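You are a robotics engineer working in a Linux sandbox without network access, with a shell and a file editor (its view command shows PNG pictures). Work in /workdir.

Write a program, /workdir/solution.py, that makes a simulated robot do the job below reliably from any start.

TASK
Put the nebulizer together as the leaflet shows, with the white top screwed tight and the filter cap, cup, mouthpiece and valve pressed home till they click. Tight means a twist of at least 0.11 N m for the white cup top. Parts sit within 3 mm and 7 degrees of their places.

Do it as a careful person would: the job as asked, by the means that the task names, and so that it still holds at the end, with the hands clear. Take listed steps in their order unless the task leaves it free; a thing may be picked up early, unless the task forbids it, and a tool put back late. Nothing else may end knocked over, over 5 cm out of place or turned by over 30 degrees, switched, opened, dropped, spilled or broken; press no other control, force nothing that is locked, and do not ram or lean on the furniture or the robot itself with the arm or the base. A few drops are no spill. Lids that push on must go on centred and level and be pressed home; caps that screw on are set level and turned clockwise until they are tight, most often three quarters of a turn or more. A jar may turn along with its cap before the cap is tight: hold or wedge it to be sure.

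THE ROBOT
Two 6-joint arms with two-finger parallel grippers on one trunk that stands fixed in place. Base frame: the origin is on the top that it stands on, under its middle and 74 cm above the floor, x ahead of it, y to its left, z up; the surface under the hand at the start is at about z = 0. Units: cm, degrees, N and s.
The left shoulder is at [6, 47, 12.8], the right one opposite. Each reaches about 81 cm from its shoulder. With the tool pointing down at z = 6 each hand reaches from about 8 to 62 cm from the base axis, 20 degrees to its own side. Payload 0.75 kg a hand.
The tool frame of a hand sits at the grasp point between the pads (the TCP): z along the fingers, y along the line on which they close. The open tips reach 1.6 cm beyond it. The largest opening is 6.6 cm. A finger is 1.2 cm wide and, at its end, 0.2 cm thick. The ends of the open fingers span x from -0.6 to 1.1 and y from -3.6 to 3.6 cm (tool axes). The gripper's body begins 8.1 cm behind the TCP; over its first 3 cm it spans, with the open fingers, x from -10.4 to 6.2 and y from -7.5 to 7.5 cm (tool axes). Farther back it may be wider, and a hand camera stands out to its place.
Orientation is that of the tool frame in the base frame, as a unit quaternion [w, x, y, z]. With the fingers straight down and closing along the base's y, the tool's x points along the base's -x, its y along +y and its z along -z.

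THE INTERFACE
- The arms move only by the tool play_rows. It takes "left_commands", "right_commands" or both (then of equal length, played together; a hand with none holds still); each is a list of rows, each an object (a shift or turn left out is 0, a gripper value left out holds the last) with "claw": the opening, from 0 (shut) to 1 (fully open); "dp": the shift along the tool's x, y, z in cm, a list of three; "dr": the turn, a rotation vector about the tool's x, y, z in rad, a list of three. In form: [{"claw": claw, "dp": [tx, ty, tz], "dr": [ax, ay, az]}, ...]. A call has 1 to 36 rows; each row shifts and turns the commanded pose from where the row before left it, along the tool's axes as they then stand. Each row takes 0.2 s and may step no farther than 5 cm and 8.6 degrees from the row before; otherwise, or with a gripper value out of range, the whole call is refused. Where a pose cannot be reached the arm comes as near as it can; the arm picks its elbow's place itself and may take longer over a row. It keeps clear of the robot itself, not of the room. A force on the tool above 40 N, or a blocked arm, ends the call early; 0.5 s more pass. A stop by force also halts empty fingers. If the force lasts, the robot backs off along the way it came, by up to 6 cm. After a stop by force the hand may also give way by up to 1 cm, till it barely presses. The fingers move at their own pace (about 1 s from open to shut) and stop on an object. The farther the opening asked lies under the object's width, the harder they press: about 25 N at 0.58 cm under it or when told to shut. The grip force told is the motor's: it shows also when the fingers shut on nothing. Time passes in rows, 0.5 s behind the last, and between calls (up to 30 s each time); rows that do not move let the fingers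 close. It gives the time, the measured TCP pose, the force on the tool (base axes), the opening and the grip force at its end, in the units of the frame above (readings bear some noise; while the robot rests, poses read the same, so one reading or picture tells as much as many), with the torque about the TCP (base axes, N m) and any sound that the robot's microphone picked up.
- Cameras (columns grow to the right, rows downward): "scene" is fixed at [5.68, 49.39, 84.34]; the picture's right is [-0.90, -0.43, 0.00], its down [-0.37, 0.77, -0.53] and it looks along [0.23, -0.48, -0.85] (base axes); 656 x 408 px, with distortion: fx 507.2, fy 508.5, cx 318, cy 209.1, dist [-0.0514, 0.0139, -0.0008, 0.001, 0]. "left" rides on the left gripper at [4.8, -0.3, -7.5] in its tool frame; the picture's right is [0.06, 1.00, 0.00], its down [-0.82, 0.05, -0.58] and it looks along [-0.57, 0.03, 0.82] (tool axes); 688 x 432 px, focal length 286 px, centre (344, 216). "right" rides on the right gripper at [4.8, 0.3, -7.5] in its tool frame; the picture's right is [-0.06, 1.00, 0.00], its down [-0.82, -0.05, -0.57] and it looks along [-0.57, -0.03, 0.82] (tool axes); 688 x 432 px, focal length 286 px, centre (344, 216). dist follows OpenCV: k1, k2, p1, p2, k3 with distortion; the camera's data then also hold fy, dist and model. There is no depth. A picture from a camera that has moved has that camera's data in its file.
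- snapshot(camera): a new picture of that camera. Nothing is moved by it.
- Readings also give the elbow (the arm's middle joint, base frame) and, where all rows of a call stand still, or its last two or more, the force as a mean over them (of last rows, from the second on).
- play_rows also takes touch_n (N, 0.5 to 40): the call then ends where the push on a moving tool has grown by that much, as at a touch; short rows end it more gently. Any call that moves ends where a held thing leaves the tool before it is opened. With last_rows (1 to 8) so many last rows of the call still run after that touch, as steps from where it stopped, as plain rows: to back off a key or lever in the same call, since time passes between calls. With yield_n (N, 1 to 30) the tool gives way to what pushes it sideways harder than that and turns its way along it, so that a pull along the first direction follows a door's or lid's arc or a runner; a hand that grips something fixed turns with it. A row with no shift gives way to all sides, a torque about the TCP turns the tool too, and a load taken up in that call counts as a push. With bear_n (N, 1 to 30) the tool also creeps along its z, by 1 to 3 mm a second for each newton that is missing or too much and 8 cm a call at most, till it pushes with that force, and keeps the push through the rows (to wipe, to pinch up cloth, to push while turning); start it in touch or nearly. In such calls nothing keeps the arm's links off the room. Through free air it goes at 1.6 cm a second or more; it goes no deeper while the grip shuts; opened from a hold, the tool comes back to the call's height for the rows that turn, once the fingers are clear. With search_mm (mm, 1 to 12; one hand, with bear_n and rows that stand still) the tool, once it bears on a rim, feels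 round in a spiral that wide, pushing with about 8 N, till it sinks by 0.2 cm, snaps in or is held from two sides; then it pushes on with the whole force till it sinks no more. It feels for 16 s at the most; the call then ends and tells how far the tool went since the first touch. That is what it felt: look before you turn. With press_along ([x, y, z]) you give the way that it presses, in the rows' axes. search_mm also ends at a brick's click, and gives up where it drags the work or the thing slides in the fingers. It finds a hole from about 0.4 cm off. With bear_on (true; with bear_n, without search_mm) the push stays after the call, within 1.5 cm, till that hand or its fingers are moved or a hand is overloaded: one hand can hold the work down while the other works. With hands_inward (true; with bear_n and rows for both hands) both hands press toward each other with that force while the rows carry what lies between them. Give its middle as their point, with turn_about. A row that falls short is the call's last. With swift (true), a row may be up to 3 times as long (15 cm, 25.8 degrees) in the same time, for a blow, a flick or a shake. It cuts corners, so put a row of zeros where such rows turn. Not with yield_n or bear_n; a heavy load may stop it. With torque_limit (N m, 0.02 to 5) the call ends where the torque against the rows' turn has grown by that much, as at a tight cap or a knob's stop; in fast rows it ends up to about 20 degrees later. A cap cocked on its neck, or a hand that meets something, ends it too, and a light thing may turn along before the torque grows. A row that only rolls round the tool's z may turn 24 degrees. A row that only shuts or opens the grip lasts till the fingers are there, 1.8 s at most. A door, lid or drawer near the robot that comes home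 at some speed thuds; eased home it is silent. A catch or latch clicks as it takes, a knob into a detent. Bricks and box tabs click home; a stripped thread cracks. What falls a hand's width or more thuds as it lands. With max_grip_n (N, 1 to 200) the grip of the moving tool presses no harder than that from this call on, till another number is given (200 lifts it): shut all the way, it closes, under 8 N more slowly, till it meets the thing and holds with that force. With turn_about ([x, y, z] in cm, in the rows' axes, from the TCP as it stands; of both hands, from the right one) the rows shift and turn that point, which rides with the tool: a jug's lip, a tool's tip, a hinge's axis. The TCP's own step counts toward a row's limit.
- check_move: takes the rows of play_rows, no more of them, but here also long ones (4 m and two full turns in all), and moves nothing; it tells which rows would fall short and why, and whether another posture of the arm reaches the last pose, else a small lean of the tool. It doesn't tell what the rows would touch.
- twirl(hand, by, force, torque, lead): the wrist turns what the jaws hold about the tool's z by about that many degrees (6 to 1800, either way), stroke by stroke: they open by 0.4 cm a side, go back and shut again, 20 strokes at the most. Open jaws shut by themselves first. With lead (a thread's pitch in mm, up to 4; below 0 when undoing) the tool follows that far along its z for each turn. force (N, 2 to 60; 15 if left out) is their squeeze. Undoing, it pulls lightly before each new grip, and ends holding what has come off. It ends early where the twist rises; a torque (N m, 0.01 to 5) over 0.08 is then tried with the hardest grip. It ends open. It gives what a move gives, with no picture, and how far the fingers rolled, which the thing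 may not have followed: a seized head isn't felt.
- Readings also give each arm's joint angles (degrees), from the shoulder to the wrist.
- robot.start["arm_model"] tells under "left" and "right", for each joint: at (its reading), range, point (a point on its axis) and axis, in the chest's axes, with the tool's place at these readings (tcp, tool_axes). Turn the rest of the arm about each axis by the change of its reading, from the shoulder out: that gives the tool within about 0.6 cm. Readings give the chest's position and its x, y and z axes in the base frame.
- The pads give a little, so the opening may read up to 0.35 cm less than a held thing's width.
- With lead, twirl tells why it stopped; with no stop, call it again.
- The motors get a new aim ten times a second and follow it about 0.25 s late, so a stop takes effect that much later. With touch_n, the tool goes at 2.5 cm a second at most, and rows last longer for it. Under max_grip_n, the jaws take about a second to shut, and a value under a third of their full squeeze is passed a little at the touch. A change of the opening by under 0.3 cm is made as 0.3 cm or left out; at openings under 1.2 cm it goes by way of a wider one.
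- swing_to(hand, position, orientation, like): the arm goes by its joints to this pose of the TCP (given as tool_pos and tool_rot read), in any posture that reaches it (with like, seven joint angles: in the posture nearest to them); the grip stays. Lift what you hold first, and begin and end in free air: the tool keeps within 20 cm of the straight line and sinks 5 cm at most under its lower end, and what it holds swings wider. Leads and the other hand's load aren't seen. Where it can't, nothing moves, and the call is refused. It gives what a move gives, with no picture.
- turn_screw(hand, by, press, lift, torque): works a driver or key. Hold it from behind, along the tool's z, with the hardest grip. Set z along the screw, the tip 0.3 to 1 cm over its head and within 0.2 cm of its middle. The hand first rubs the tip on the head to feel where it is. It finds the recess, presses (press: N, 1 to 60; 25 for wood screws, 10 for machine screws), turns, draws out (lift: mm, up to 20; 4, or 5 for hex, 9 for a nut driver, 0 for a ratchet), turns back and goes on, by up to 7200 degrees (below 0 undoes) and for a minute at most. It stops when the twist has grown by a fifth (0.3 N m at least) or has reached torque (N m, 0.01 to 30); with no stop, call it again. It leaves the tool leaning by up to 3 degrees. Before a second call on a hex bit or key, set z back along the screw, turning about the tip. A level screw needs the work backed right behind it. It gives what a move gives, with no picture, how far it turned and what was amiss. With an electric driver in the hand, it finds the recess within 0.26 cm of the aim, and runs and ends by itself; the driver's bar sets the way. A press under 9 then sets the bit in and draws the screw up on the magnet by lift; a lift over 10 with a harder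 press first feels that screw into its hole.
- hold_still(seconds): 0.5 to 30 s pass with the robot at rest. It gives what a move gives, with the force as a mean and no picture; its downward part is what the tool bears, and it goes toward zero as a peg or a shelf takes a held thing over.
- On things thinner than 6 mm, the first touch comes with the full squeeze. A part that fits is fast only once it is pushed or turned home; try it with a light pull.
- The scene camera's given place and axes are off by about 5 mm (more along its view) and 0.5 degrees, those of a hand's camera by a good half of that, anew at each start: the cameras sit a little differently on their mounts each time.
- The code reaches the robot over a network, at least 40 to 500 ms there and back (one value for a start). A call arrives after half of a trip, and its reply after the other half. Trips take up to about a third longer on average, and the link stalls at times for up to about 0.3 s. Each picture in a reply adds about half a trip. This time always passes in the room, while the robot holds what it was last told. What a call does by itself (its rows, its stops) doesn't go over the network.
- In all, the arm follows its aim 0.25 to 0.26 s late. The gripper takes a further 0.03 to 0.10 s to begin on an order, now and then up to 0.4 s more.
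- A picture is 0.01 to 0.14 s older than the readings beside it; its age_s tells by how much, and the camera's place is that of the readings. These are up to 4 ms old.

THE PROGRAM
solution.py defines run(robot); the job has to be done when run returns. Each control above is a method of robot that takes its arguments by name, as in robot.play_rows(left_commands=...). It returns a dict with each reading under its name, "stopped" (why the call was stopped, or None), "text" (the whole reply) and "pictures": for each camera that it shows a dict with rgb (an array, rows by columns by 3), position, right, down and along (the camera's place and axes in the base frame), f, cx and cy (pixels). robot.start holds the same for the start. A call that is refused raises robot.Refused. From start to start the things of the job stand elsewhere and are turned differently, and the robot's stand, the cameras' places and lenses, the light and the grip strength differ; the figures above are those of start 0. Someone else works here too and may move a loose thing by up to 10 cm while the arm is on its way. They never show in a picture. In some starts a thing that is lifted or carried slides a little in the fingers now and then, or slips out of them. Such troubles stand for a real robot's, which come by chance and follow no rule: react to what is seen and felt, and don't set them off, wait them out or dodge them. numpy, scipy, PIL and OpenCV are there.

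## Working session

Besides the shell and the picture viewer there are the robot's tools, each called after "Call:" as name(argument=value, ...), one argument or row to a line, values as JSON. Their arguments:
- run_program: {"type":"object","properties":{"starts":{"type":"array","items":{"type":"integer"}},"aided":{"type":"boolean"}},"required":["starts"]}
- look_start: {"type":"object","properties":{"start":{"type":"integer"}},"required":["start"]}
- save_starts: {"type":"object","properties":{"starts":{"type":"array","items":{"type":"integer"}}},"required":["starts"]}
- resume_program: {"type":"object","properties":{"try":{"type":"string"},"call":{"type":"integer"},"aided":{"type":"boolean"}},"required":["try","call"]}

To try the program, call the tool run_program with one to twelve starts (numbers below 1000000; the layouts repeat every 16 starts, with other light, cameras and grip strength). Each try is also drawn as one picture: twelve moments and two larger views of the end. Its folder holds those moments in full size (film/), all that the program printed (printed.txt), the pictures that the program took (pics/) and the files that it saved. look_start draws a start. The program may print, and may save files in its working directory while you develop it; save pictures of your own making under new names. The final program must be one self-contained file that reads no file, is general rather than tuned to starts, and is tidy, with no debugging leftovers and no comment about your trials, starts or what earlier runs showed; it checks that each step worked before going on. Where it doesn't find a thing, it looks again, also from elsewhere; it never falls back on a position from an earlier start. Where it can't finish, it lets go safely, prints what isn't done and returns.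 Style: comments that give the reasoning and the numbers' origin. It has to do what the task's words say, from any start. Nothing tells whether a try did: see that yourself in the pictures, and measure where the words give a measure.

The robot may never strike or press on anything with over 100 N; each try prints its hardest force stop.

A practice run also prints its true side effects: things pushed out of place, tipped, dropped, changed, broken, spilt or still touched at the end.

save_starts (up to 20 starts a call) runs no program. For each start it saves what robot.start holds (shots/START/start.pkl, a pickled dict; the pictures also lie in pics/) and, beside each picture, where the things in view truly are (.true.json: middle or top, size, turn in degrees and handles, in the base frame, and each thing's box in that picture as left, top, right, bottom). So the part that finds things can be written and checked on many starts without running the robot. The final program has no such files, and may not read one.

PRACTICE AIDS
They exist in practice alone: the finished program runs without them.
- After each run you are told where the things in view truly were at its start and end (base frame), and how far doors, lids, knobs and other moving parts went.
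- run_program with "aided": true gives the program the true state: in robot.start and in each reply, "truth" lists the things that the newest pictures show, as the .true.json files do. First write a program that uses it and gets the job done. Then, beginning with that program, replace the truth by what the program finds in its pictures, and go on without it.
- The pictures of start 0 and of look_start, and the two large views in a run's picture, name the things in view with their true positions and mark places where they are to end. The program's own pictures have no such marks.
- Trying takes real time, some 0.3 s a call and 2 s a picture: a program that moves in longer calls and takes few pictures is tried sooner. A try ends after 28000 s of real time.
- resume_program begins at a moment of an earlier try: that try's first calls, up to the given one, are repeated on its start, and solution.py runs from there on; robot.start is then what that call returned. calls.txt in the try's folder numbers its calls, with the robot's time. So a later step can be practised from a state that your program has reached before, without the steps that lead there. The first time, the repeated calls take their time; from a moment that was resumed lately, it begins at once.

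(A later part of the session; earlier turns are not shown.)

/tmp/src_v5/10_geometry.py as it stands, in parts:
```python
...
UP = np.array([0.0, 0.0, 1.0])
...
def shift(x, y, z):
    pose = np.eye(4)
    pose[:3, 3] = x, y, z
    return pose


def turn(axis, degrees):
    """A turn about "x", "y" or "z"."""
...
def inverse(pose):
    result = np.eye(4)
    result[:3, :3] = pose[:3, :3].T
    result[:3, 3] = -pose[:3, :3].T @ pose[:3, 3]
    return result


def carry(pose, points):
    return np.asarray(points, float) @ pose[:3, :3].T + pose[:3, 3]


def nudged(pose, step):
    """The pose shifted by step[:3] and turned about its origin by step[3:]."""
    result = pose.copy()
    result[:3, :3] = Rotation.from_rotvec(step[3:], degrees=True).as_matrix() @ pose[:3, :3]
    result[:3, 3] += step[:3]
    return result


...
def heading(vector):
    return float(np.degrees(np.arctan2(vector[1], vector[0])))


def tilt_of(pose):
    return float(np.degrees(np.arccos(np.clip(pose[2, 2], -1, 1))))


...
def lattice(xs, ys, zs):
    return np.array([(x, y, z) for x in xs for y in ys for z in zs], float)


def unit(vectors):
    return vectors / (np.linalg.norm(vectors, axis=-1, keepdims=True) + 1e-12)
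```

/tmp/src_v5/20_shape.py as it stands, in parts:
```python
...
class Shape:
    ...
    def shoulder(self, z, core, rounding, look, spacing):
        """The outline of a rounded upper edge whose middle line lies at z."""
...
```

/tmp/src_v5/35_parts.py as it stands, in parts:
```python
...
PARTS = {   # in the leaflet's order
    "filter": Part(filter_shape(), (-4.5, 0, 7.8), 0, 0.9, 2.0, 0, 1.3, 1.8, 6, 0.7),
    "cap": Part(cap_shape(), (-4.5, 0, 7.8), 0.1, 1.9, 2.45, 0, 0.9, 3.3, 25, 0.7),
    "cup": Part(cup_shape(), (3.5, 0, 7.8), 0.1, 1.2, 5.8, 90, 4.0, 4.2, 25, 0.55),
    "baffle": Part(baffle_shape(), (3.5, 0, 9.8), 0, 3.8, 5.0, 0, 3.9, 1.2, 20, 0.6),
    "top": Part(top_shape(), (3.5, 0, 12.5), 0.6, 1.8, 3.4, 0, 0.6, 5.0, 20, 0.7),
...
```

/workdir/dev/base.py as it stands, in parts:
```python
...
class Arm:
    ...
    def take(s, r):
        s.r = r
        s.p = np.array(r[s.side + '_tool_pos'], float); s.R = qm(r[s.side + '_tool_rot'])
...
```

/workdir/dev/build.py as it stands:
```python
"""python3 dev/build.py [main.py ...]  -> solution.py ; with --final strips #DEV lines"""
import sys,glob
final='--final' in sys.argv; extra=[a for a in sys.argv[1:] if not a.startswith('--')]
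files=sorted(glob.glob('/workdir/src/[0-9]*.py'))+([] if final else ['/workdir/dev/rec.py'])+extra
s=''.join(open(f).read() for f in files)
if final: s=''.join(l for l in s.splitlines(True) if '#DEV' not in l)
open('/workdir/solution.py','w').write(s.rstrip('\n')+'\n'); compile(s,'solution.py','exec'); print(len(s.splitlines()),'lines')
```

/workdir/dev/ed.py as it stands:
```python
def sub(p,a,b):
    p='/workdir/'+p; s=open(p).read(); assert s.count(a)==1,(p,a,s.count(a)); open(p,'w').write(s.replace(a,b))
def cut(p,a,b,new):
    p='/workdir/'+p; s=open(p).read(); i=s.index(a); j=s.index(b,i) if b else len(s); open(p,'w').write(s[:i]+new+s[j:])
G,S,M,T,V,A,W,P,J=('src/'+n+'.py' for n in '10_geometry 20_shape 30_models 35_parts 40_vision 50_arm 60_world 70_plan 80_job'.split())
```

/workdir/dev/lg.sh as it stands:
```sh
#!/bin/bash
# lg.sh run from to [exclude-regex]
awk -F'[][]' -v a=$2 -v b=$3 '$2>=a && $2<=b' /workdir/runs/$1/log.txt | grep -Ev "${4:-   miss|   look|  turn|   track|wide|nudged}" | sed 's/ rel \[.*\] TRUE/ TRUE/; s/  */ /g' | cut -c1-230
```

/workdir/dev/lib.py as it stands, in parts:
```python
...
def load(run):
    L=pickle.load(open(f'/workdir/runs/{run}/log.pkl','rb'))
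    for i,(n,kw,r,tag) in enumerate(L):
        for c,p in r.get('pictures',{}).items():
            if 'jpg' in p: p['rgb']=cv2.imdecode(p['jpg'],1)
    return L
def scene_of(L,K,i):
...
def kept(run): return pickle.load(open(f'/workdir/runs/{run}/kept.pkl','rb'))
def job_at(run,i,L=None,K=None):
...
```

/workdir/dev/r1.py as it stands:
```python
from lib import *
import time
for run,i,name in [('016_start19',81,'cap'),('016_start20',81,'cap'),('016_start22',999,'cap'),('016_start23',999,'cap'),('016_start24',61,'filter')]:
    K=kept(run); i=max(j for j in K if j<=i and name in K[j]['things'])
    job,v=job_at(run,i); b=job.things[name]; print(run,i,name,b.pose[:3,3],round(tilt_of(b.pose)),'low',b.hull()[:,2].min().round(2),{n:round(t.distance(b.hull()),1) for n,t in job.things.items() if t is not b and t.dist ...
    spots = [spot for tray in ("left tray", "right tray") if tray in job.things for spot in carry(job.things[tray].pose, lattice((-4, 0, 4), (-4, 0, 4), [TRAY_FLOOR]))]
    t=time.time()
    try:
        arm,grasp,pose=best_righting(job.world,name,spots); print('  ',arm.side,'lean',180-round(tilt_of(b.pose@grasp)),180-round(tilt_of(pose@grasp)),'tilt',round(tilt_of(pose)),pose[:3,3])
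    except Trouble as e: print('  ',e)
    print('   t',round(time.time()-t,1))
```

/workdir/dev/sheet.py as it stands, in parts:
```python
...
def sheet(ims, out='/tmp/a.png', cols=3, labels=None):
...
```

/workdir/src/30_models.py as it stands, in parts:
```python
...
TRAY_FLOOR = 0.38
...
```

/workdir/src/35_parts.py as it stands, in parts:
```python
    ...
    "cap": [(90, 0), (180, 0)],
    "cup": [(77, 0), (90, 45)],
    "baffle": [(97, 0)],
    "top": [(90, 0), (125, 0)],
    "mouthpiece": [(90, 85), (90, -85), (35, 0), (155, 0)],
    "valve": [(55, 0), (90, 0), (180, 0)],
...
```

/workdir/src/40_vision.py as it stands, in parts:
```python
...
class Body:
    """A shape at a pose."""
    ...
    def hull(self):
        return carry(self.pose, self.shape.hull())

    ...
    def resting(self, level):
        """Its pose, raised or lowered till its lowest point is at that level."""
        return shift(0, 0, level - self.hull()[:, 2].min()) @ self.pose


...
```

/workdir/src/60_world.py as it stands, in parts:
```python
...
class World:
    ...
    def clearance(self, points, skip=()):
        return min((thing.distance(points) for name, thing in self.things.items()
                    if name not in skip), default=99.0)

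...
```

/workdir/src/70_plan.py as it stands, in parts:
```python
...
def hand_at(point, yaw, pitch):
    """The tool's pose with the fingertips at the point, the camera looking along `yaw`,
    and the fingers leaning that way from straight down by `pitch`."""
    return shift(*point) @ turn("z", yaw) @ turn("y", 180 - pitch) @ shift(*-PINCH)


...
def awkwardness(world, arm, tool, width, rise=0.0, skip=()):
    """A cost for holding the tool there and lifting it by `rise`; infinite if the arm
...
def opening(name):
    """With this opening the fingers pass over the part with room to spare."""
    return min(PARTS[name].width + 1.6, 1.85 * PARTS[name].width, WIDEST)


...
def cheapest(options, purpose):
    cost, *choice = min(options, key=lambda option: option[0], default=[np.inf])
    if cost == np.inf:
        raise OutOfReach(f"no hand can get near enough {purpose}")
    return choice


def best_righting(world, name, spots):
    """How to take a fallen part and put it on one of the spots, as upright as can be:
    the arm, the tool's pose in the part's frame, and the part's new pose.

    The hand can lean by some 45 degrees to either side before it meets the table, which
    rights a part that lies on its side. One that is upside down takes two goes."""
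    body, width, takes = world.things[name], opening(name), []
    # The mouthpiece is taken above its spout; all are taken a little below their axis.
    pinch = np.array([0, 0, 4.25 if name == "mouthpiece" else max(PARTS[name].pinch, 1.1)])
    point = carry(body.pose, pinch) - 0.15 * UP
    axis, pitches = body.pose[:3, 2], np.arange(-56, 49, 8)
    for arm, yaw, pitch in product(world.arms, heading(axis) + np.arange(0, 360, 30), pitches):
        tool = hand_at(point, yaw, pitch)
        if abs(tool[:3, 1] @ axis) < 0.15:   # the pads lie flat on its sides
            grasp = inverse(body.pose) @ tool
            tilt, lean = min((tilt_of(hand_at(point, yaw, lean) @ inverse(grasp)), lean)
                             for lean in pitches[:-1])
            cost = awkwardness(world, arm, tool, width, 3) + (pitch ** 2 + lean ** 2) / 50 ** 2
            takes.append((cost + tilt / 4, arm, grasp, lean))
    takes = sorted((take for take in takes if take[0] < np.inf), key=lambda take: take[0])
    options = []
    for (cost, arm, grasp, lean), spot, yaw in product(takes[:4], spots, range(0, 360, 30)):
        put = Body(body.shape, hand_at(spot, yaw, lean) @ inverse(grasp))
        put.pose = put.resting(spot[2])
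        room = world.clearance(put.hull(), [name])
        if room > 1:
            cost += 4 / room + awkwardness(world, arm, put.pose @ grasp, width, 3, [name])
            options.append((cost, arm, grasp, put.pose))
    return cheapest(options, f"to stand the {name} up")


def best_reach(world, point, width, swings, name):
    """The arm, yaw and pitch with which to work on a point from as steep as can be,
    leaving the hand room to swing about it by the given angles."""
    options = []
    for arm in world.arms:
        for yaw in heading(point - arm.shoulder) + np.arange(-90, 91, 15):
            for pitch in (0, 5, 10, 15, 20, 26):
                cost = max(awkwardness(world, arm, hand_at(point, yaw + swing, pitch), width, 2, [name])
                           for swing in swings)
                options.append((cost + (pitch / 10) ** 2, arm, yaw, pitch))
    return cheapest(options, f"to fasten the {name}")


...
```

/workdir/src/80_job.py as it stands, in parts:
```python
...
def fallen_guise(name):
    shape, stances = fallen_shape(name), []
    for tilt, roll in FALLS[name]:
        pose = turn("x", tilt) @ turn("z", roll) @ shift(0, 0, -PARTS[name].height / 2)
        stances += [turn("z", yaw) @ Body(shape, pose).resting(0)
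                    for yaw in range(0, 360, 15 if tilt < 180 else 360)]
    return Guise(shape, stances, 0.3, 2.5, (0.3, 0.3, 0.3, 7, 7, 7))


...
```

```bash
cd /workdir/dev; python3 - <<'E'
from ed import *
cut(P,'''    The hand can lean by some 45 degrees''','''def best_reach''','''    The hand can lean by some 45 degrees to either side before it meets the table, which
    rights a part that lies on its side. One that is upside down, or hemmed in, is first
    laid on its side in the open."""
    body, width, takes, options = world.things[name], opening(name), {}, []
    # The mouthpiece is taken above its spout; all are taken a little below their axis.
    pinch = np.array([0, 0, 4.25 if name == "mouthpiece" else max(PARTS[name].pinch, 1.1)])
    point = carry(body.pose, pinch) - 0.15 * UP
    axis, pitches = body.pose[:3, 2], np.arange(-56, 49, 8)
    for arm, yaw, pitch in product(world.arms, heading(axis) + np.arange(0, 360, 30), pitches):
        tool = hand_at(point, yaw, pitch)
        if abs(tool[:3, 1] @ axis) < 0.25:   # the pads lie flat on its sides
            taking, grasp = awkwardness(world, arm, tool, width, 3), inverse(body.pose) @ tool
            for lean in pitches:
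                tilt = tilt_of(hand_at(point, yaw, lean) @ inverse(grasp))
                amiss = tilt / 4 if tilt < 15 else 12 + abs(tilt - 90) / 4   # from 15 it may topple
                cost = taking + amiss + (pitch ** 2 + lean ** 2) / 50 ** 2
                if cost < takes.get((arm, lean), [np.inf])[0]:
                    takes[arm, lean] = cost, grasp
    for (arm, lean), (cost, grasp) in sorted(takes.items(), key=lambda take: take[1][0]):
        if any(option[0] < cost for option in options):
            break
        for spot, yaw in product(spots, range(0, 360, 30)):
            put = Body(body.shape, hand_at(spot, yaw, lean) @ inverse(grasp))
            put.pose = put.resting(spot[2])
            room = world.clearance(put.hull(), [name])
            if room > 1:
                giving = awkwardness(world, arm, put.pose @ grasp, width, 3, [name])
                options.append((cost + giving + 4 / room, arm, grasp, put.pose))
    return cheapest(options, f"to stand the {name} up")


''')
E
sed -i "s/('016_start24',61,'filter')\]/('016_start24',61,'filter'),('016_start26',316,'baffle')]/" r1.py; python3 r1.py; ./lg.sh 016_start21 478 546 | cut -c1-150 | head -30
```

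```text
016_start19 81 cap [29.54 15.28  2.68] 168 low 0.03 {'compressor': np.float64(2.8), 'left tray': np.float64(2.4)}
   left lean 48 40 tilt 98 [31.05 32.89  2.35]
   t 4.4
016_start20 81 cap [21.37 12.99  2.79] 179 low 0.41 {'compressor': np.float64(1.6), 'left tray': np.float64(3.9)}
   left lean 48 40 tilt 92 [26.67 32.61  2.08]
   t 3.6
016_start22 98 cap [27.86 21.69  2.98] 178 low 0.59 {'left tray': np.float64(2.0), 'cup': np.float64(4.2)}
   left lean 48 40 tilt 91 [25.45 17.34  2.07]
   t 6.4
016_start23 112 cap [46.25 24.9   2.54] 178 low 0.14 {'left tray': np.float64(5.3)}
   left lean 48 40 tilt 91 [28.59 32.11  2.03]
   t 4.4
016_start24 61 filter [40.32 21.56  1.21] 91 low 0.28 {'left tray': np.float64(0.0), 'cup': np.float64(4.9)}
   left lean 8 8 tilt 91 [26.82 30.73  1.3 ]
   t 4.9
016_start26 316 baffle [30.95 -3.49  1.38] 96 low 0.18 {'right tray': np.float64(2.9), 'compressor': np.float64(1.8)}
   right lean 16 8 tilt 88 [ 28.94 -23.55   1.54]
   t 5.7
[478] # play_rows ['heard: thud']
[480] TROUBLE the mouthpiece slipped out of the fingers
[482] == fit mouthpiece 1
[482] -- find mouthpiece [ 32.68 -29.77 0. ]
[485] search mouthpiece [] []
[487] search mouthpiece [] []
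[489] search mouthpiece [] []
[491] search mouthpiece [] []
[493] search mouthpiece [6] (array([ 24.8 , -29.22, 1.06]), 35)
[499] search mouthpiece [] []
[501] search mouthpiece [] []
[503] search mouthpiece [] []
[505] search mouthpiece [] []
[507] search mouthpiece [29, 10] (array([19.36, -1.63, 9.24]), 90)
[513] search mouthpiece [24, -12] (array([29.44, 5. , 7.82]), 0)
[518] search mouthpiece [] []
[521] search mouthpiece [] []
[524] search mouthpiece [] []
[526] search mouthpiece [] []
[528] search mouthpiece [34, -1, -4] (array([22.69, -2.31, 7.82]), 0)
[534] search mouthpiece [] []
[536] search mouthpiece [] []
[538] search mouthpiece [] []
[540] search mouthpiece [16, 9, 6, -2] (array([30.03, 45.5 , 5.04]), 155)
[546] search mouthpiece [] []
[546] TROUBLE the mouthpiece was not found
```

```bash
cd /workdir/dev; python3 - <<'E'
from ed import *
sub(P,'''                options.append((cost + giving + 4 / room, arm, grasp, put.pose))''','''                # A part that is laid down is best taken again with its head to the shoulder.
                averted = put.pose[:2, 2] @ unit((spot - arm.shoulder)[:2])
                options.append((cost + giving + 4 / room + 3 * (1 + averted), arm, grasp, put.pose))''')
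E
cat > r2.py <<'E'
from lib import *
rng=np.random.default_rng(int(sys.argv[1]))
for run in sys.argv[2:]:
    L=load(run); K=kept(run)
    for name in PARTS:
        i=min(j for j in K if K[j]['load'] and K[j]['load'][0]==name)
        job,v=job_at(run,i,L,K); g=fallen_guise(name); c=job.things['compressor'].pose[:3,3]; src=(K[i]['tool'])[:3,3]
        spots = [spot for tray in ("left tray", "right tray") if tray in job.things for spot in carry(job.things[tray].pose, lattice((-4, 0, 4), (-4, 0, 4), [TRAY_FLOOR]))]
        while True:
            p=(c+(src-c)*rng.uniform()+rng.normal(0,5,3))*(1,1,0); st=g.stances[-1] if name in('cap','valve') else g.stances[rng.integers(len(g.stances))]
            b=Body(g.shape,shift(*p)@st)
            if job.world.clearance(b.hull())>0.1: break
        out=[]
        for k in range(4):
            job.world.put(name,b,(.1,)*6)
            try: arm,grasp,pose=best_righting(job.world,name,spots)
            except Trouble: out.append('NONE'); break
            out.append('%d:%s %d/%d->%d'%(tilt_of(b.pose),arm.side[0],180-tilt_of(b.pose@grasp),180-tilt_of(pose@grasp),tilt_of(pose)))
            if tilt_of(pose)<15: break
            ax=unit(np.cross(UP,pose[:3,2])); b=Body(g.shape,nudged(pose,np.r_[0,0,0,ax*(90-tilt_of(pose))])); b.pose=b.resting(TRAY_FLOOR)
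        print(run[-2:],name,p[:2],out,flush=True)
E
(python3 r2.py 1 017_start35 017_start36 > /tmp/r2a &  python3 r2.py 2 017_start37 017_start46 > /tmp/r2b; wait); cat /tmp/r2a /tmp/r2b; python3 - <<'E'
import sys; sys.path.insert(0,'/workdir/dev')
from lib import *
L=load('016_start21'); K=kept('016_start21'); ims=[]
for i in K:
    if i>482:
        t=[x for x in L[i][2].get('truth') or [] if 'mouth' in x['name']]
        if t: print(i,t[0]['centre'],t[0].get('tilt'),t[0].get('box')); v,B=scene_of(L,K,i); ims.append(cv2.resize(v.rgb,None,fx=.65,fy=.65,interpolation=cv2.INTER_AREA))
sheet(ims[:6],cols=3)
E
```

```text
35 filter [36.8  18.87] ['NONE']
35 cap [29.58 14.91] ['180:l 48/40->92', '90:l 40/40->10']
35 cup [33.82 23.83] ['77:l 32/48->3']
35 baffle [ 36.71 -18.75] ['97:r 40/48->8']
35 top [27.2  -5.21] ['NONE']
35 mouthpiece [ 33.07 -18.77] ['35:r 16/16->2']
35 valve [ 31.34 -12.21] ['180:r 32/48->100', '90:r 40/48->2']
36 filter [21.8  14.36] ['90:l 8/8->90', '90:l 0/0->90', '90:l 0/0->90', '90:l 0/0->90']
36 cap [16.92 19.05] ['180:l 48/40->92', '90:l 0/0->90', '90:l 0/0->90', '90:l 0/0->90']
36 cup [25.38 25.27] ['77:l 32/40->5']
36 baffle [ 21.52 -20.38] ['97:r 48/48->0']
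36 top [ 25.83 -11.89] ['125:r 16/48->93', '90:r 48/40->2']
36 mouthpiece [ 31.97 -21.64] ['90:r 24/56->9']
36 valve [ 27.1  -10.81] ['180:r 32/48->100', '90:r 40/48->2']
37 filter [21.96 21.04] ['NONE']
37 cap [28.94  9.24] ['180:l 48/40->92', '90:l 40/48->2']
37 cup [39.59 15.41] ['77:l 7/8->93', '90:l 40/48->2']
37 baffle [27.83 -9.94] ['97:r 40/48->8']
37 top [ 26.07 -14.54] ['125:r 16/48->93', '90:r 0/0->90', '90:r 0/0->90', '90:r 0/0->90']
37 mouthpiece [ 25.42 -11.73] ['NONE']
37 valve [ 28.26 -23.83] ['180:r 32/48->100', '90:r 48/40->2']
46 filter [30.33 30.51] ['90:l 8/8->90', '90:l 0/0->90', '90:l 0/0->90', '90:l 0/0->90']
46 cap [28.81 17.06] ['180:l 48/39->92', '90:l 40/48->2']
46 cup [31.74 27.29] ['77:l 32/40->5']
46 baffle [27.17 -5.26] ['97:l 0/8->88', '89:l 0/0->89', '90:l 0/0->90', '90:l 0/0->90']
46 top [ 43.88 -14.75] ['125:r 16/16->93', '90:r 0/0->90', '90:r 0/0->90', '90:r 0/0->90']
46 mouthpiece [ 39.68 -17.75] ['35:r 8/24->3']
46 valve [27.14 -8.43] ['180:r 32/48->100', '90:r 40/48->2']
485 [24.8, -44.8, 2.3] 180 None
487 [24.8, -44.8, 2.3] 180 None
489 [24.8, -44.8, 2.3] 180 None
491 [24.8, -44.8, 2.3] 180 None
493 [24.8, -44.8, 2.3] 180 None
495 [24.8, -44.8, 2.3] 180 None
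497 [24.8, -44.8, 2.3] 180 None
499 [24.8, -44.8, 2.3] 180 None
501 [24.8, -44.8, 2.3] 180 None
503 [24.8, -44.8, 2.3] 180 None
505 [24.8, -44.8, 2.3] 180 None
507 [24.8, -44.8, 2.3] 180 None
510 [24.8, -44.8, 2.3] 180 None
513 [24.8, -44.8, 2.3] 180 None
516 [24.8, -44.8, 2.3] 180 None
518 [24.8, -44.8, 2.3] 180 None
521 [24.8, -44.8, 2.3] 180 None
524 [24.8, -44.8, 2.3] 180 None
526 [24.8, -44.8, 2.3] 180 None
528 [24.8, -44.8, 2.3] 180 None
531 [24.8, -44.8, 2.3] 180 None
534 [24.8, -44.8, 2.3] 180 None
536 [24.8, -44.8, 2.3] 180 None
538 [24.8, -44.8, 2.3] 180 None
540 [24.8, -44.8, 2.3] 180 None
542 [24.8, -44.8, 2.3] 180 None
544 [24.8, -44.8, 2.3] 180 None
546 [24.8, -44.8, 2.3] 180 None
```

View /tmp/a.png

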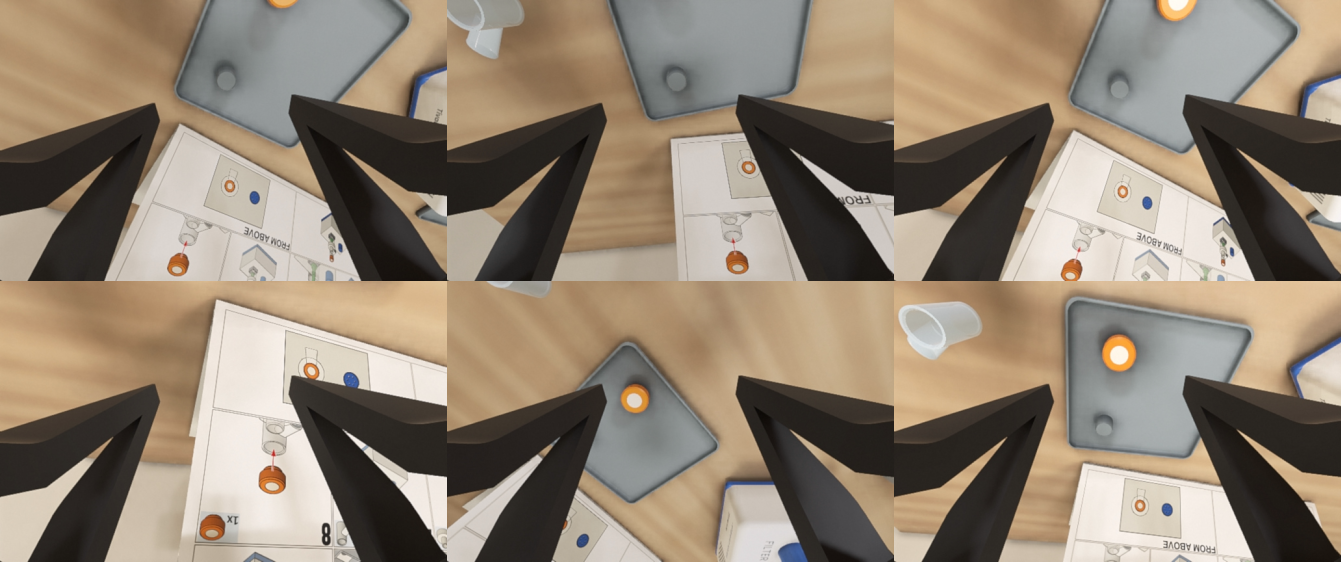

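```bash
cd /workdir/dev; python3 - <<'E'
from ed import *
cut(P,'''                giving = awkwardness(world, arm, put.pose @ grasp, width, 3, [name])
                # A part''','''    return cheapest(options, f"to stand''','''                giving = awkwardness(world, arm, put.pose @ grasp, width, 3, [name])
                if giving < np.inf and tilt_of(put.pose) > 45:   # it must be taken again, by its head
                    again = hand_at(carry(put.pose, pinch), heading(-put.pose[:, 2]), 48)
                    giving += min(awkwardness(world, arm, again, width, 3, [name]), 10)
                options.append((cost + giving + 4 / room, arm, grasp, put.pose))
''')
sub(P,'''        if abs(tool[:3, 1] @ axis) < 0.25:   # the pads lie flat on its sides''','''        if not 0.25 < abs(tool[:3, 1] @ axis) < 0.97:   # the pads lie flat on its sides or ends''')
sub(T,'''"cup": [(77, 0), (90, 45)],''','''"cup": [(77, 0), (90, 45), (180, 0)],''')
sub(T,'''(35, 0), (155, 0)],''','''(35, 0), (155, 0), (180, 0)],''')
sub(J,'''        stances += [turn("z", yaw) @ Body(shape, pose).resting(0)
                    for yaw in range(0, 360, 15 if tilt < 180 else 360)]''','''        yaws = range(0, 360 if tilt < 180 else PARTS[name].period or 1, 15)
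        stances += [turn("z", yaw) @ Body(shape, pose).resting(0) for yaw in yaws]''')
E
(python3 r2.py 1 017_start35 017_start36 > /tmp/r2a &  python3 r2.py 2 017_start37 017_start46 > /tmp/r2b; wait); cat /tmp/r2a /tmp/r2b; python3 build.py
```

```text
35 filter [36.8  18.87] ['90:l 7/0->90', '90:l 48/40->2']
35 cap [29.58 14.91] ['180:l 48/40->92', '90:l 40/48->2']
35 cup [33.82 23.83] ['77:l 24/48->4']
35 baffle [ 36.71 -18.75] ['97:r 40/48->8']
35 top [27.2  -5.21] ['90:l 16/0->90', '90:l 40/48->1']
35 mouthpiece [ 33.07 -18.77] ['35:r 16/16->3']
35 valve [ 31.34 -12.21] ['180:r 32/48->100', '90:r 48/40->2']
36 filter [21.8  14.36] ['90:l 8/8->90', '90:l 48/40->2']
36 cap [16.92 19.05] ['180:l 48/40->92', '90:l 40/48->2']
36 cup [25.38 25.27] ['90:l 32/48->10']
36 baffle [ 21.52 -20.38] ['97:r 48/48->0']
36 top [ 25.83 -11.89] ['125:r 8/40->92', '90:r 40/48->2']
36 mouthpiece [ 30.85 -17.28] ['155:r 24/40->90', '90:r 40/48->2']
36 valve [ 25.54 -22.78] ['180:r 32/48->100', '90:r 40/48->2']
37 filter [21.96 21.04] ['90:l 8/0->90', '90:l 48/40->2']
37 cap [28.94  9.24] ['180:l 48/40->92', '90:l 40/48->2']
37 cup [39.59 15.41] ['77:l 16/48->12']
37 baffle [27.83 -9.94] ['97:r 40/48->8']
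37 top [ 26.07 -14.54] ['125:r 16/48->93', '90:r 40/48->2']
37 mouthpiece [ 25.17 -14.54] ['35:r 0/31->2']
37 valve [ 27.91 -11.63] ['180:r 32/48->100', '90:r 48/40->2']
46 filter [35.86 22.72] ['90:l 7/7->90', '90:l 48/39->1']
46 cap [27.   14.99] ['180:l 48/39->92', '90:l 40/48->2']
46 cup [34.25 28.9 ] ['77:l 24/48->4']
46 baffle [27.61 -6.13] ['97:l 7/15->88', '89:l 40/48->1']
46 top [27.92 -7.34] ['125:l 8/40->93', '90:l 40/48->2']
46 mouthpiece [35.42 -6.6 ] ['90:r 8/8->90', '90:r 48/40->2']
46 valve [ 26.67 -31.58] ['180:r 32/48->100', '90:r 40/48->2']
1952 lines
```

Call:
run_program(
  starts=[26,102,179,116,148,143,149,108,167,118,169,161],
  aided=true,
)

```text
start 26: the program ran to its end; ended at 887 s after 553 calls; force stops 0; side effects: none; picture: runs/022_start26/film.png
truly, at the start (base frame, cm): nebulizer compressor middle [32.4, 4.8, 4.6], turned -8.0 degrees; air filter middle [27.2, 28.7, 1.4], turned -87.0 degrees; green baffle middle [27.5, -15.3, 2.9], turned -110.0 degrees; blue filter cap middle [27.5, 21.8, 1.6], turned -87.0 degrees; nebulizer cup middle [34.3, 25.6, 3.3], turned -87.0 degrees; white cup top middle [34.5, -18.0, 2.1], turned -110.0 degrees; clear mouthpiece middle [31.0, -25.0, 2.7], turned -110.0 degrees; orange valve middle [24.3, -22.1, 1.3], turned -110.0 degrees; gray peg tray middle [29.9, -20.4, 1.0], turned -110.0 degrees; small gray tray middle [30.8, 25.4, 0.6], turned -87.0 degrees; nebulizer leaflet middle [55.3, -5.3, 13.3], turned -93.0 degrees
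truly, at the end (base frame, cm): nebulizer compressor middle [32.6, 4.7, 4.6], turned -9.0 degrees; green baffle middle [36.0, 4.2, 12.3], turned -66.0 degrees; blue filter cap middle [28.1, 5.4, 9.0], turned -131.0 degrees; nebulizer cup middle [36.0, 4.2, 10.7], turned -101.0 degrees; white cup top middle [36.0, 4.2, 14.2], turned -121.0 degrees; clear mouthpiece middle [35.7, 2.8, 16.2], turned -12.0 degrees; orange valve middle [36.0, 4.1, 18.7], turned -59.0 degrees; blue pajama top middle [28.7, 56.9, 3.0], its own corners (two of the hem, then the upper outer ends) [[31.2, 57.9, 1.2], [28.9, 58.7, 0.1], [22.5, 65.5, 0.1], [31.7, 47.0, 1.6]], the middle of its top edge [23.7, 54.9, 0.2], 22% lying open; small gray tray middle [30.8, 25.4, 0.6], turned -87.0 degrees; gray peg tray middle [29.9, -20.3, 1.0], turned -109.0 degrees
The nebulizer is put together.

start 102: the program ran to its end; ended at 734 s after 466 calls; force stops 0; side effects: none; picture: runs/022_start102/film.png
truly, at the start (base frame, cm): nebulizer compressor middle [30.9, -5.4, 4.6], turned 162.0 degrees; air filter middle [26.8, 20.9, 1.4], turned -92.0 degrees; green baffle middle [24.2, -22.2, 2.9], turned -93.0 degrees; blue filter cap middle [26.5, 13.9, 1.6], turned -92.0 degrees; nebulizer cup middle [33.6, 17.1, 3.3], turned -92.0 degrees; white cup top middle [31.7, -22.9, 2.1], turned -93.0 degrees; clear mouthpiece middle [30.4, -30.5, 2.7], turned -93.0 degrees; orange valve middle [23.1, -29.7, 1.3], turned -93.0 degrees; blue pajama top middle [28.7, 46.9, 3.0], its own corners (two of the hem, then the upper outer ends) [[31.2, 47.9, 1.2], [28.9, 48.7, 0.1], [22.5, 55.5, 0.1], [31.7, 37.0, 1.6]], the middle of its top edge [23.6, 44.9, 0.2], 22% lying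 open; gray peg tray middle [28.0, -26.4, 1.0], turned -93.0 degrees; nebulizer leaflet middle [54.9, -10.8, 13.3], turned -89.0 degrees; small gray tray middle [30.2, 17.3, 0.6], turned -92.0 degrees
truly, at the end (base frame, cm): nebulizer compressor middle [30.4, -5.1, 4.6], turned 161.0 degrees; blue filter cap middle [34.7, -6.5, 9.0], turned -133.0 degrees; nebulizer cup middle [27.1, -4.0, 10.7], turned -111.0 degrees; white cup top middle [27.1, -4.0, 14.2], turned -11.0 degrees; clear mouthpiece middle [27.6, -2.7, 16.2], turned 158.0 degrees; orange valve middle [27.1, -4.1, 18.7], turned -92.0 degrees; blue pajama top middle [28.7, 46.9, 3.0], its own corners (two of the hem, then the upper outer ends) [[31.2, 47.9, 1.2], [28.9, 48.7, 0.1], [22.5, 55.5, 0.1], [31.7, 37.0, 1.6]], the middle of its top edge [23.6, 44.9, 0.2], 22% lying open; gray peg tray middle [27.9, -26.4, 1.0], turned -93.0 degrees; small gray tray middle [30.1, 17.3, 0.6], turned -92.0 degrees
The nebulizer is put together.

start 179: the program ran to its end; ended at 656 s after 453 calls; force stops 0; side effects: none; picture: runs/022_start179/film.png
truly, at the start (base frame, cm): nebulizer compressor middle [34.4, 2.5, 4.6], turned -73.0 degrees; air filter middle [31.0, 30.8, 1.4], turned -107.0 degrees; green baffle middle [28.8, -14.0, 2.9], turned -90.0 degrees; blue filter cap middle [28.9, 24.1, 1.6], turned -107.0 degrees; nebulizer cup middle [36.6, 25.4, 3.3], turned -107.0 degrees; white cup top middle [36.3, -14.3, 2.1], turned -90.0 degrees; clear mouthpiece middle [35.4, -22.0, 2.7], turned -90.0 degrees; orange valve middle [28.2, -21.5, 1.3], turned -90.0 degrees; gray peg tray middle [32.9, -18.0, 1.0], turned -90.0 degrees; small gray tray middle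 [33.3, 26.4, 0.6], turned -107.0 degrees; nebulizer leaflet middle [58.4, 9.2, 13.3], turned -94.0 degrees
truly, at the end (base frame, cm): nebulizer compressor middle [34.2, 1.9, 4.6], turned -76.0 degrees; green baffle middle [35.0, -1.5, 12.3], turned -95.0 degrees; blue filter cap middle [33.1, 6.2, 9.0], turned -91.0 degrees; nebulizer cup middle [35.0, -1.5, 10.7], turned -168.0 degrees; white cup top middle [35.0, -1.5, 14.2], turned -72.0 degrees; clear mouthpiece middle [33.6, -1.9, 16.1], turned -74.0 degrees; orange valve middle [35.0, -1.6, 18.7], turned -46.0 degrees; blue pajama top middle [33.7, 56.9, 3.0], its own corners (two of the hem, then the upper outer ends) [[36.2, 57.9, 1.2], [33.9, 58.7, 0.1], [27.5, 65.5, 0.1], [36.7, 47.0, 1.6]], the middle of its top edge [28.6, 54.9, 0.2], 22% lying open; small gray tray middle [33.3, 26.4, 0.6], turned -107.0 degrees; gray peg tray middle [32.7, -18.0, 1.0], turned -90.0 degrees
The nebulizer is put together.

start 116: the program ran to its end; ended at 687 s after 460 calls; force stops 0; side effects: none; picture: runs/022_start116/film.png
truly, at the start (base frame, cm): nebulizer compressor middle [22.8, 1.3, 4.6], turned 152.0 degrees; air filter middle [25.9, 31.0, 1.4], turned -124.0 degrees; green baffle middle [23.4, -19.2, 2.9], turned -77.0 degrees; blue filter cap middle [22.0, 25.3, 1.6], turned -124.0 degrees; nebulizer cup middle [29.7, 24.2, 3.3], turned -124.0 degrees; white cup top middle [30.8, -17.8, 2.1], turned -77.0 degrees; clear mouthpiece middle [31.6, -25.5, 2.7], turned -77.0 degrees; orange valve middle [24.4, -26.7, 1.3], turned -77.0 degrees; gray peg tray middle [28.2, -22.2, 1.0], turned -77.0 degrees; nebulizer leaflet middle [53.9, -0.5, 13.3], turned -94.0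 degrees; small gray tray middle [26.8, 26.2, 0.6], turned -124.0 degrees
truly, at the end (base frame, cm): nebulizer compressor middle [22.5, 1.5, 4.6], turned 150.0 degrees; green baffle middle [19.4, 3.2, 12.3], turned -58.0 degrees; blue filter cap middle [26.4, -0.7, 9.0], turned -134.0 degrees; nebulizer cup middle [19.4, 3.2, 10.7], turned 148.0 degrees; white cup top middle [19.4, 3.2, 14.2], turned -17.0 degrees; clear mouthpiece middle [20.2, 4.3, 16.2], turned 146.0 degrees; orange valve middle [19.5, 3.1, 18.7], turned -37.0 degrees; blue pajama top middle [28.7, 56.9, 3.0], its own corners (two of the hem, then the upper outer ends) [[31.2, 57.9, 1.2], [28.9, 58.7, 0.1], [22.5, 65.5, 0.1], [31.7, 47.0, 1.6]], the middle of its top edge [23.7, 54.9, 0.2], 22% lying open; small gray tray middle [26.8, 26.2, 0.6], turned -124.0 degrees; gray peg tray middle [28.2, -22.2, 1.0], turned -77.0 degrees
The nebulizer is put together.

start 148: the program ran to its end; ended at 830 s after 483 calls; force stops 0; side effects: none; picture: runs/022_start148/film.png
truly, at the start (base frame, cm): nebulizer compressor middle [22.8, 1.3, 4.6], turned 152.0 degrees; air filter middle [25.9, 31.0, 1.4], turned -124.0 degrees; green baffle middle [23.4, -19.2, 2.9], turned -77.0 degrees; blue filter cap middle [22.0, 25.3, 1.6], turned -124.0 degrees; nebulizer cup middle [29.7, 24.2, 3.3], turned -124.0 degrees; white cup top middle [30.8, -17.8, 2.1], turned -77.0 degrees; clear mouthpiece middle [31.6, -25.5, 2.7], turned -77.0 degrees; orange valve middle [24.4, -26.7, 1.3], turned -77.0 degrees; nebulizer leaflet middle [53.9, -0.5, 13.3], turned -94.0 degrees; gray peg tray middle [28.2, -22.2, 1.0], turned -77.0 degrees; small gray tray middle [26.8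, 26.2, 0.6], turned -124.0 degrees
truly, at the end (base frame, cm): nebulizer compressor middle [22.6, 1.2, 4.6], turned 152.0 degrees; green baffle middle [19.5, 2.8, 12.3], turned -57.0 degrees; blue filter cap middle [26.6, -0.9, 9.0], turned -132.0 degrees; nebulizer cup middle [19.5, 2.8, 10.7], turned 150.0 degrees; white cup top middle [19.5, 2.8, 14.2], turned -16.0 degrees; clear mouthpiece middle [20.2, 4.0, 16.2], turned 149.0 degrees; orange valve middle [19.5, 2.8, 18.6], turned -25.0 degrees; blue pajama top middle [28.7, 56.9, 3.0], its own corners (two of the hem, then the upper outer ends) [[31.2, 57.9, 1.2], [28.9, 58.7, 0.1], [22.5, 65.5, 0.1], [31.7, 47.0, 1.6]], the middle of its top edge [23.7, 54.9, 0.2], 22% lying open; small gray tray middle [26.8, 26.2, 0.6], turned -124.0 degrees; gray peg tray middle [28.1, -22.2, 1.0], turned -77.0 degrees
cup TROUBLE the cup does not go in
The nebulizer is put together.

start 143: the program ran to its end; ended at 841 s after 478 calls; force stops 0; side effects: none; picture: runs/022_start143/film.png
truly, at the start (base frame, cm): nebulizer compressor middle [40.0, -6.3, 4.6], turned -104.0 degrees; air filter middle [29.2, 21.2, 1.4], turned -78.0 degrees; green baffle middle [32.7, -27.6, 2.9], turned -111.0 degrees; blue filter cap middle [30.5, 14.3, 1.6], turned -78.0 degrees; nebulizer cup middle [36.7, 19.1, 3.3], turned -78.0 degrees; white cup top middle [39.6, -30.7, 2.1], turned -111.0 degrees; clear mouthpiece middle [35.9, -37.5, 2.7], turned -111.0 degrees; orange valve middle [29.3, -34.4, 1.3], turned -111.0 degrees; small gray tray middle [33.3, 18.4, 0.6], turned -78.0 degrees; gray peg tray middle [35.0, -32.8, 1.0], turned -111.0 degrees; nebulizer leaflet middle [61.2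, -8.2, 13.3], turned -86.0 degrees
truly, at the end (base frame, cm): nebulizer compressor middle [39.7, -6.2, 4.6], turned -105.0 degrees; green baffle middle [38.8, -9.6, 12.3], turned -38.0 degrees; blue filter cap middle [40.9, -1.9, 9.0], turned -127.0 degrees; nebulizer cup middle [38.8, -9.6, 10.7], turned -17.0 degrees; white cup top middle [38.8, -9.6, 14.2], turned -124.0 degrees; clear mouthpiece middle [37.4, -9.3, 16.2], turned -105.0 degrees; orange valve middle [38.8, -9.6, 18.6], turned -47.0 degrees; blue pajama top middle [33.7, 46.9, 3.0], its own corners (two of the hem, then the upper outer ends) [[36.2, 47.9, 1.2], [33.9, 48.7, 0.1], [27.5, 55.5, 0.1], [36.7, 37.0, 1.6]], the middle of its top edge [28.6, 44.9, 0.2], 22% lying open; gray peg tray middle [34.9, -32.8, 1.0], turned -112.0 degrees; small gray tray middle [33.3, 18.4, 0.6], turned -78.0 degrees
The nebulizer is put together.

start 149: the program ran to its end; ended at 799 s after 488 calls; force stops 0; side effects: none; picture: runs/022_start149/film.png
truly, at the start (base frame, cm): nebulizer compressor middle [22.7, -2.4, 4.6], turned 50.0 degrees; air filter middle [24.3, 23.9, 1.4], turned -82.0 degrees; green baffle middle [24.6, -22.0, 2.9], turned -88.0 degrees; blue filter cap middle [25.3, 17.0, 1.6], turned -82.0 degrees; nebulizer cup middle [31.8, 21.4, 3.3], turned -82.0 degrees; white cup top middle [32.1, -22.0, 2.1], turned -88.0 degrees; clear mouthpiece middle [31.5, -29.8, 2.7], turned -88.0 degrees; orange valve middle [24.2, -29.5, 1.3], turned -88.0 degrees; gray peg tray middle [28.8, -25.9, 1.0], turned -88.0 degrees; nebulizer leaflet middle [52.1, -11.9, 13.3], turned -95.0 degrees; small gray tray middle [28.3, 20.9, 0.6], turned -82.0 degrees
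truly, at the end (base frame, cm): nebulizer compressor middle [22.9, -1.5, 4.6], turned 52.0 degrees; green baffle middle [25.0, 1.3, 12.3], turned -94.0 degrees; blue filter cap middle [20.1, -5.1, 9.0], turned -161.0 degrees; nebulizer cup middle [25.0, 1.2, 10.7], turned -130.0 degrees; white cup top middle [25.0, 1.2, 14.2], turned -148.0 degrees; clear mouthpiece middle [26.1, 0.3, 16.1], turned 51.0 degrees; orange valve middle [25.0, 1.2, 18.6], turned -52.0 degrees; blue pajama top middle [28.7, 51.9, 3.0], its own corners (two of the hem, then the upper outer ends) [[31.2, 52.9, 1.2], [28.9, 53.7, 0.1], [22.5, 60.5, 0.1], [31.7, 42.0, 1.6]], the middle of its top edge [23.7, 49.9, 0.2], 22% lying open; gray peg tray middle [28.6, -26.0, 1.0], turned -89.0 degrees; small gray tray middle [28.3, 20.9, 0.6], turned -82.0 degrees
cup TROUBLE the cup does not go in
cup TROUBLE the cup does not go in
The nebulizer is put together.

start 108: the program ran to its end; ended at 759 s after 510 calls; force stops 0; side effects: none; picture: runs/022_start108/film.png
truly, at the start (base frame, cm): nebulizer compressor middle [35.0, -1.2, 4.6], turned 30.0 degrees; air filter middle [30.0, 27.8, 1.4], turned -114.0 degrees; green baffle middle [28.8, -18.9, 2.9], turned -89.0 degrees; blue filter cap middle [27.2, 21.4, 1.6], turned -114.0 degrees; nebulizer cup middle [35.0, 21.8, 3.3], turned -114.0 degrees; white cup top middle [36.3, -19.1, 2.1], turned -89.0 degrees; clear mouthpiece middle [35.5, -26.8, 2.7], turned -89.0 degrees; orange valve middle [28.2, -26.4, 1.3], turned -89.0 degrees; small gray tray middle [31.8, 23.2, 0.6], turned -114.0 degrees; gray peg tray middle [32.9, -22.8, 1.0], turned -89.0 degrees; nebulizer leaflet middle [60.2, 5.1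, 13.3], turned -89.0 degrees
truly, at the end (base frame, cm): nebulizer compressor middle [34.9, -0.9, 4.6], turned 30.0 degrees; green baffle middle [37.9, 0.9, 12.3], turned -49.0 degrees; blue filter cap middle [31.0, -3.2, 9.0], turned -164.0 degrees; white cup top middle [37.9, 0.9, 14.2], turned -56.0 degrees; clear mouthpiece middle [38.6, -0.3, 16.1], turned 30.0 degrees; orange valve middle [37.9, 0.9, 18.6], turned -30.0 degrees; blue pajama top middle [33.7, 51.9, 3.0], its own corners (two of the hem, then the upper outer ends) [[36.2, 52.9, 1.2], [33.9, 53.7, 0.1], [27.5, 60.5, 0.1], [36.7, 42.0, 1.6]], the middle of its top edge [28.7, 49.9, 0.2], 22% lying open; small gray tray middle [31.8, 23.2, 0.6], turned -114.0 degrees; gray peg tray middle [32.8, -22.9, 1.0], turned -89.0 degrees
The nebulizer is put together.

start 167: the program ran to its end; ended at 713 s after 458 calls; force stops 0; side effects: none; picture: runs/022_start167/film.png
truly, at the start (base frame, cm): nebulizer compressor middle [22.3, 2.0, 4.6], turned 179.0 degrees; air filter middle [28.3, 30.4, 1.4], turned -108.0 degrees; green baffle middle [22.5, -17.3, 2.9], turned -67.0 degrees; blue filter cap middle [26.1, 23.7, 1.6], turned -108.0 degrees; nebulizer cup middle [33.8, 24.8, 3.3], turned -108.0 degrees; white cup top middle [29.5, -14.6, 2.1], turned -67.0 degrees; clear mouthpiece middle [31.6, -22.1, 2.7], turned -67.0 degrees; orange valve middle [24.7, -24.5, 1.3], turned -67.0 degrees; gray peg tray middle [27.7, -19.4, 1.0], turned -67.0 degrees; nebulizer leaflet middle [56.8, -8.6, 13.3], turned -92.0 degrees; small gray tray middle [30.5, 25.9, 0.6], turned -108.0 degrees
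truly, at the end (base frame, cm): nebulizer compressor middle [21.8, 2.4, 4.6], turned 176.0 degrees; green baffle middle [18.4, 2.6, 12.3], turned -156.0 degrees; blue filter cap middle [26.3, 2.1, 9.0], turned -130.0 degrees; nebulizer cup middle [18.3, 2.6, 10.7], turned -96.0 degrees; white cup top middle [18.3, 2.6, 14.2], turned -66.0 degrees; clear mouthpiece middle [18.4, 3.9, 16.3], turned 178.0 degrees; orange valve middle [18.3, 2.4, 18.8], turned 9.0 degrees; blue pajama top middle [28.7, 56.9, 3.0], its own corners (two of the hem, then the upper outer ends) [[31.2, 57.9, 1.2], [28.9, 58.7, 0.1], [22.5, 65.5, 0.1], [31.7, 47.0, 1.6]], the middle of its top edge [23.6, 54.9, 0.2], 22% lying open; small gray tray middle [30.5, 25.9, 0.6], turned -108.0 degrees; gray peg tray middle [27.6, -19.4, 1.0], turned -67.0 degrees
The nebulizer is put together.

start 118: the program ran to its end; ended at 817 s after 478 calls; force stops 0; side effects: none; picture: runs/022_start118/film.png
truly, at the start (base frame, cm): nebulizer compressor middle [30.8, -5.4, 4.6], turned 162.0 degrees; air filter middle [26.8, 20.9, 1.4], turned -92.0 degrees; green baffle middle [24.2, -22.2, 2.9], turned -93.0 degrees; blue filter cap middle [26.5, 13.9, 1.6], turned -92.0 degrees; nebulizer cup middle [33.7, 17.1, 3.3], turned -92.0 degrees; white cup top middle [31.7, -22.9, 2.1], turned -93.0 degrees; clear mouthpiece middle [30.4, -30.5, 2.7], turned -93.0 degrees; orange valve middle [23.1, -29.7, 1.3], turned -93.0 degrees; small gray tray middle [30.2, 17.2, 0.6], turned -92.0 degrees; gray peg tray middle [28.0, -26.4, 1.0], turned -93.0 degrees; nebulizer leaflet middle [54.9, -10.8, 13.3], turned -89.0 degrees
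truly, at the end (base frame, cm): nebulizer compressor middle [30.2, -5.2, 4.6], turned 163.0 degrees; blue filter cap middle [34.5, -6.5, 9.0], turned -131.0 degrees; nebulizer cup middle [26.8, -4.2, 10.7], turned -109.0 degrees; white cup top middle [26.8, -4.2, 14.2], turned -108.0 degrees; clear mouthpiece middle [27.3, -2.9, 16.2], turned 161.0 degrees; orange valve middle [26.8, -4.2, 18.7], turned -80.0 degrees; blue pajama top middle [28.7, 46.9, 3.0], its own corners (two of the hem, then the upper outer ends) [[31.2, 47.9, 1.2], [28.9, 48.7, 0.1], [22.5, 55.5, 0.1], [31.7, 37.0, 1.6]], the middle of its top edge [23.7, 44.9, 0.2], 22% lying open; gray peg tray middle [27.9, -26.5, 1.0], turned -93.0 degrees; small gray tray middle [30.2, 17.2, 0.6], turned -92.0 degrees
The nebulizer is put together.

start 169: the program ran to its end; ended at 989 s after 525 calls; force stops 0; side effects: none; picture: runs/022_start169/film.png
truly, at the start (base frame, cm): nebulizer compressor middle [38.3, 9.2, 4.6], turned -80.0 degrees; air filter middle [30.1, 34.9, 1.4], turned -80.0 degrees; green baffle middle [29.6, -11.2, 2.9], turned -76.0 degrees; blue filter cap middle [31.3, 28.0, 1.6], turned -80.0 degrees; nebulizer cup middle [37.6, 32.7, 3.3], turned -80.0 degrees; white cup top middle [37.0, -9.6, 2.1], turned -76.0 degrees; clear mouthpiece middle [38.0, -17.3, 2.7], turned -76.0 degrees; orange valve middle [30.8, -18.6, 1.3], turned -76.0 degrees; gray peg tray middle [34.5, -14.1, 1.0], turned -76.0 degrees; small gray tray middle [34.1, 32.1, 0.6], turned -80.0 degrees; nebulizer leaflet middle [61.1, 17.7, 13.3], turned -95.0 degrees; blue pajama top middle [33.7, 61.9, 3.0], its own corners (two of the hem, then the upper outer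 ends) [[36.2, 62.9, 1.2], [33.9, 63.7, 0.1], [27.5, 70.5, 0.1], [36.7, 52.0, 1.6]], the middle of its top edge [28.6, 59.9, 0.2], 22% lying open
truly, at the end (base frame, cm): nebulizer compressor middle [37.1, 9.1, 4.6], turned -88.0 degrees; green baffle middle [37.2, 5.7, 12.3], turned -74.0 degrees; blue filter cap middle [36.9, 13.6, 9.0], turned -128.0 degrees; nebulizer cup middle [37.2, 5.6, 10.7], turned -90.0 degrees; white cup top middle [37.2, 5.6, 14.2], turned -29.0 degrees; clear mouthpiece middle [35.7, 5.6, 16.1], turned -89.0 degrees; orange valve middle [37.2, 5.6, 18.6], turned -15.0 degrees; blue pajama top middle [33.7, 61.9, 3.0], its own corners (two of the hem, then the upper outer ends) [[36.2, 62.9, 1.2], [33.9, 63.7, 0.1], [27.5, 70.5, 0.1], [36.7, 52.0, 1.6]], the middle of its top edge [28.6, 59.9, 0.2], 22% lying open; small gray tray middle [34.1, 32.1, 0.6], turned -80.0 degrees; gray peg tray middle [34.4, -14.2, 1.0], turned -76.0 degrees
mouthpiece TROUBLE the mouthpiece does not go in
The nebulizer is put together.

start 161: the program ran to its end; ended at 812 s after 530 calls; force stops 0; side effects: none; picture: runs/022_start161/film.png
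truly, at the start (base frame, cm): nebulizer compressor middle [32.7, 7.8, 4.6], turned 77.0 degrees; air filter middle [28.2, 34.0, 1.4], turned -93.0 degrees; green baffle middle [33.4, -13.4, 2.9], turned -98.0 degrees; blue filter cap middle [27.9, 27.0, 1.6], turned -93.0 degrees; nebulizer cup middle [35.0, 30.1, 3.3], turned -93.0 degrees; white cup top middle [40.7, -14.8, 2.1], turned -98.0 degrees; clear mouthpiece middle [38.7, -22.3, 2.7], turned -98.0 degrees; orange valve middle [31.6, -20.8, 1.3], turned -98.0 degrees; gray peg tray middle [36.7, -18.0, 1.0], turned -98.0 degrees; nebulizer leaflet middle [58.0, 17.6, 13.3], turned -94.0 degrees; small gray tray middle [31.6, 30.3, 0.6], turned -93.0 degrees
truly, at the end (base frame, cm): nebulizer compressor middle [32.4, 7.6, 4.6], turned 76.0 degrees; green baffle middle [33.3, 11.0, 12.3], turned -42.0 degrees; blue filter cap middle [31.3, 3.2, 9.0], turned -177.0 degrees; white cup top middle [33.2, 11.0, 14.2], turned -45.0 degrees; clear mouthpiece middle [34.6, 10.6, 16.2], turned 74.0 degrees; orange valve middle [33.2, 11.0, 18.7], turned -24.0 degrees; blue pajama top middle [33.7, 61.9, 3.0], its own corners (two of the hem, then the upper outer ends) [[36.2, 62.9, 1.2], [33.9, 63.7, 0.1], [27.5, 70.5, 0.1], [36.7, 52.0, 1.6]], the middle of its top edge [28.7, 59.9, 0.2], 22% lying open; small gray tray middle [31.6, 30.3, 0.6], turned -93.0 degrees; gray peg tray middle [36.7, -18.2, 1.0], turned -99.0 degrees
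The nebulizer is put together.
```

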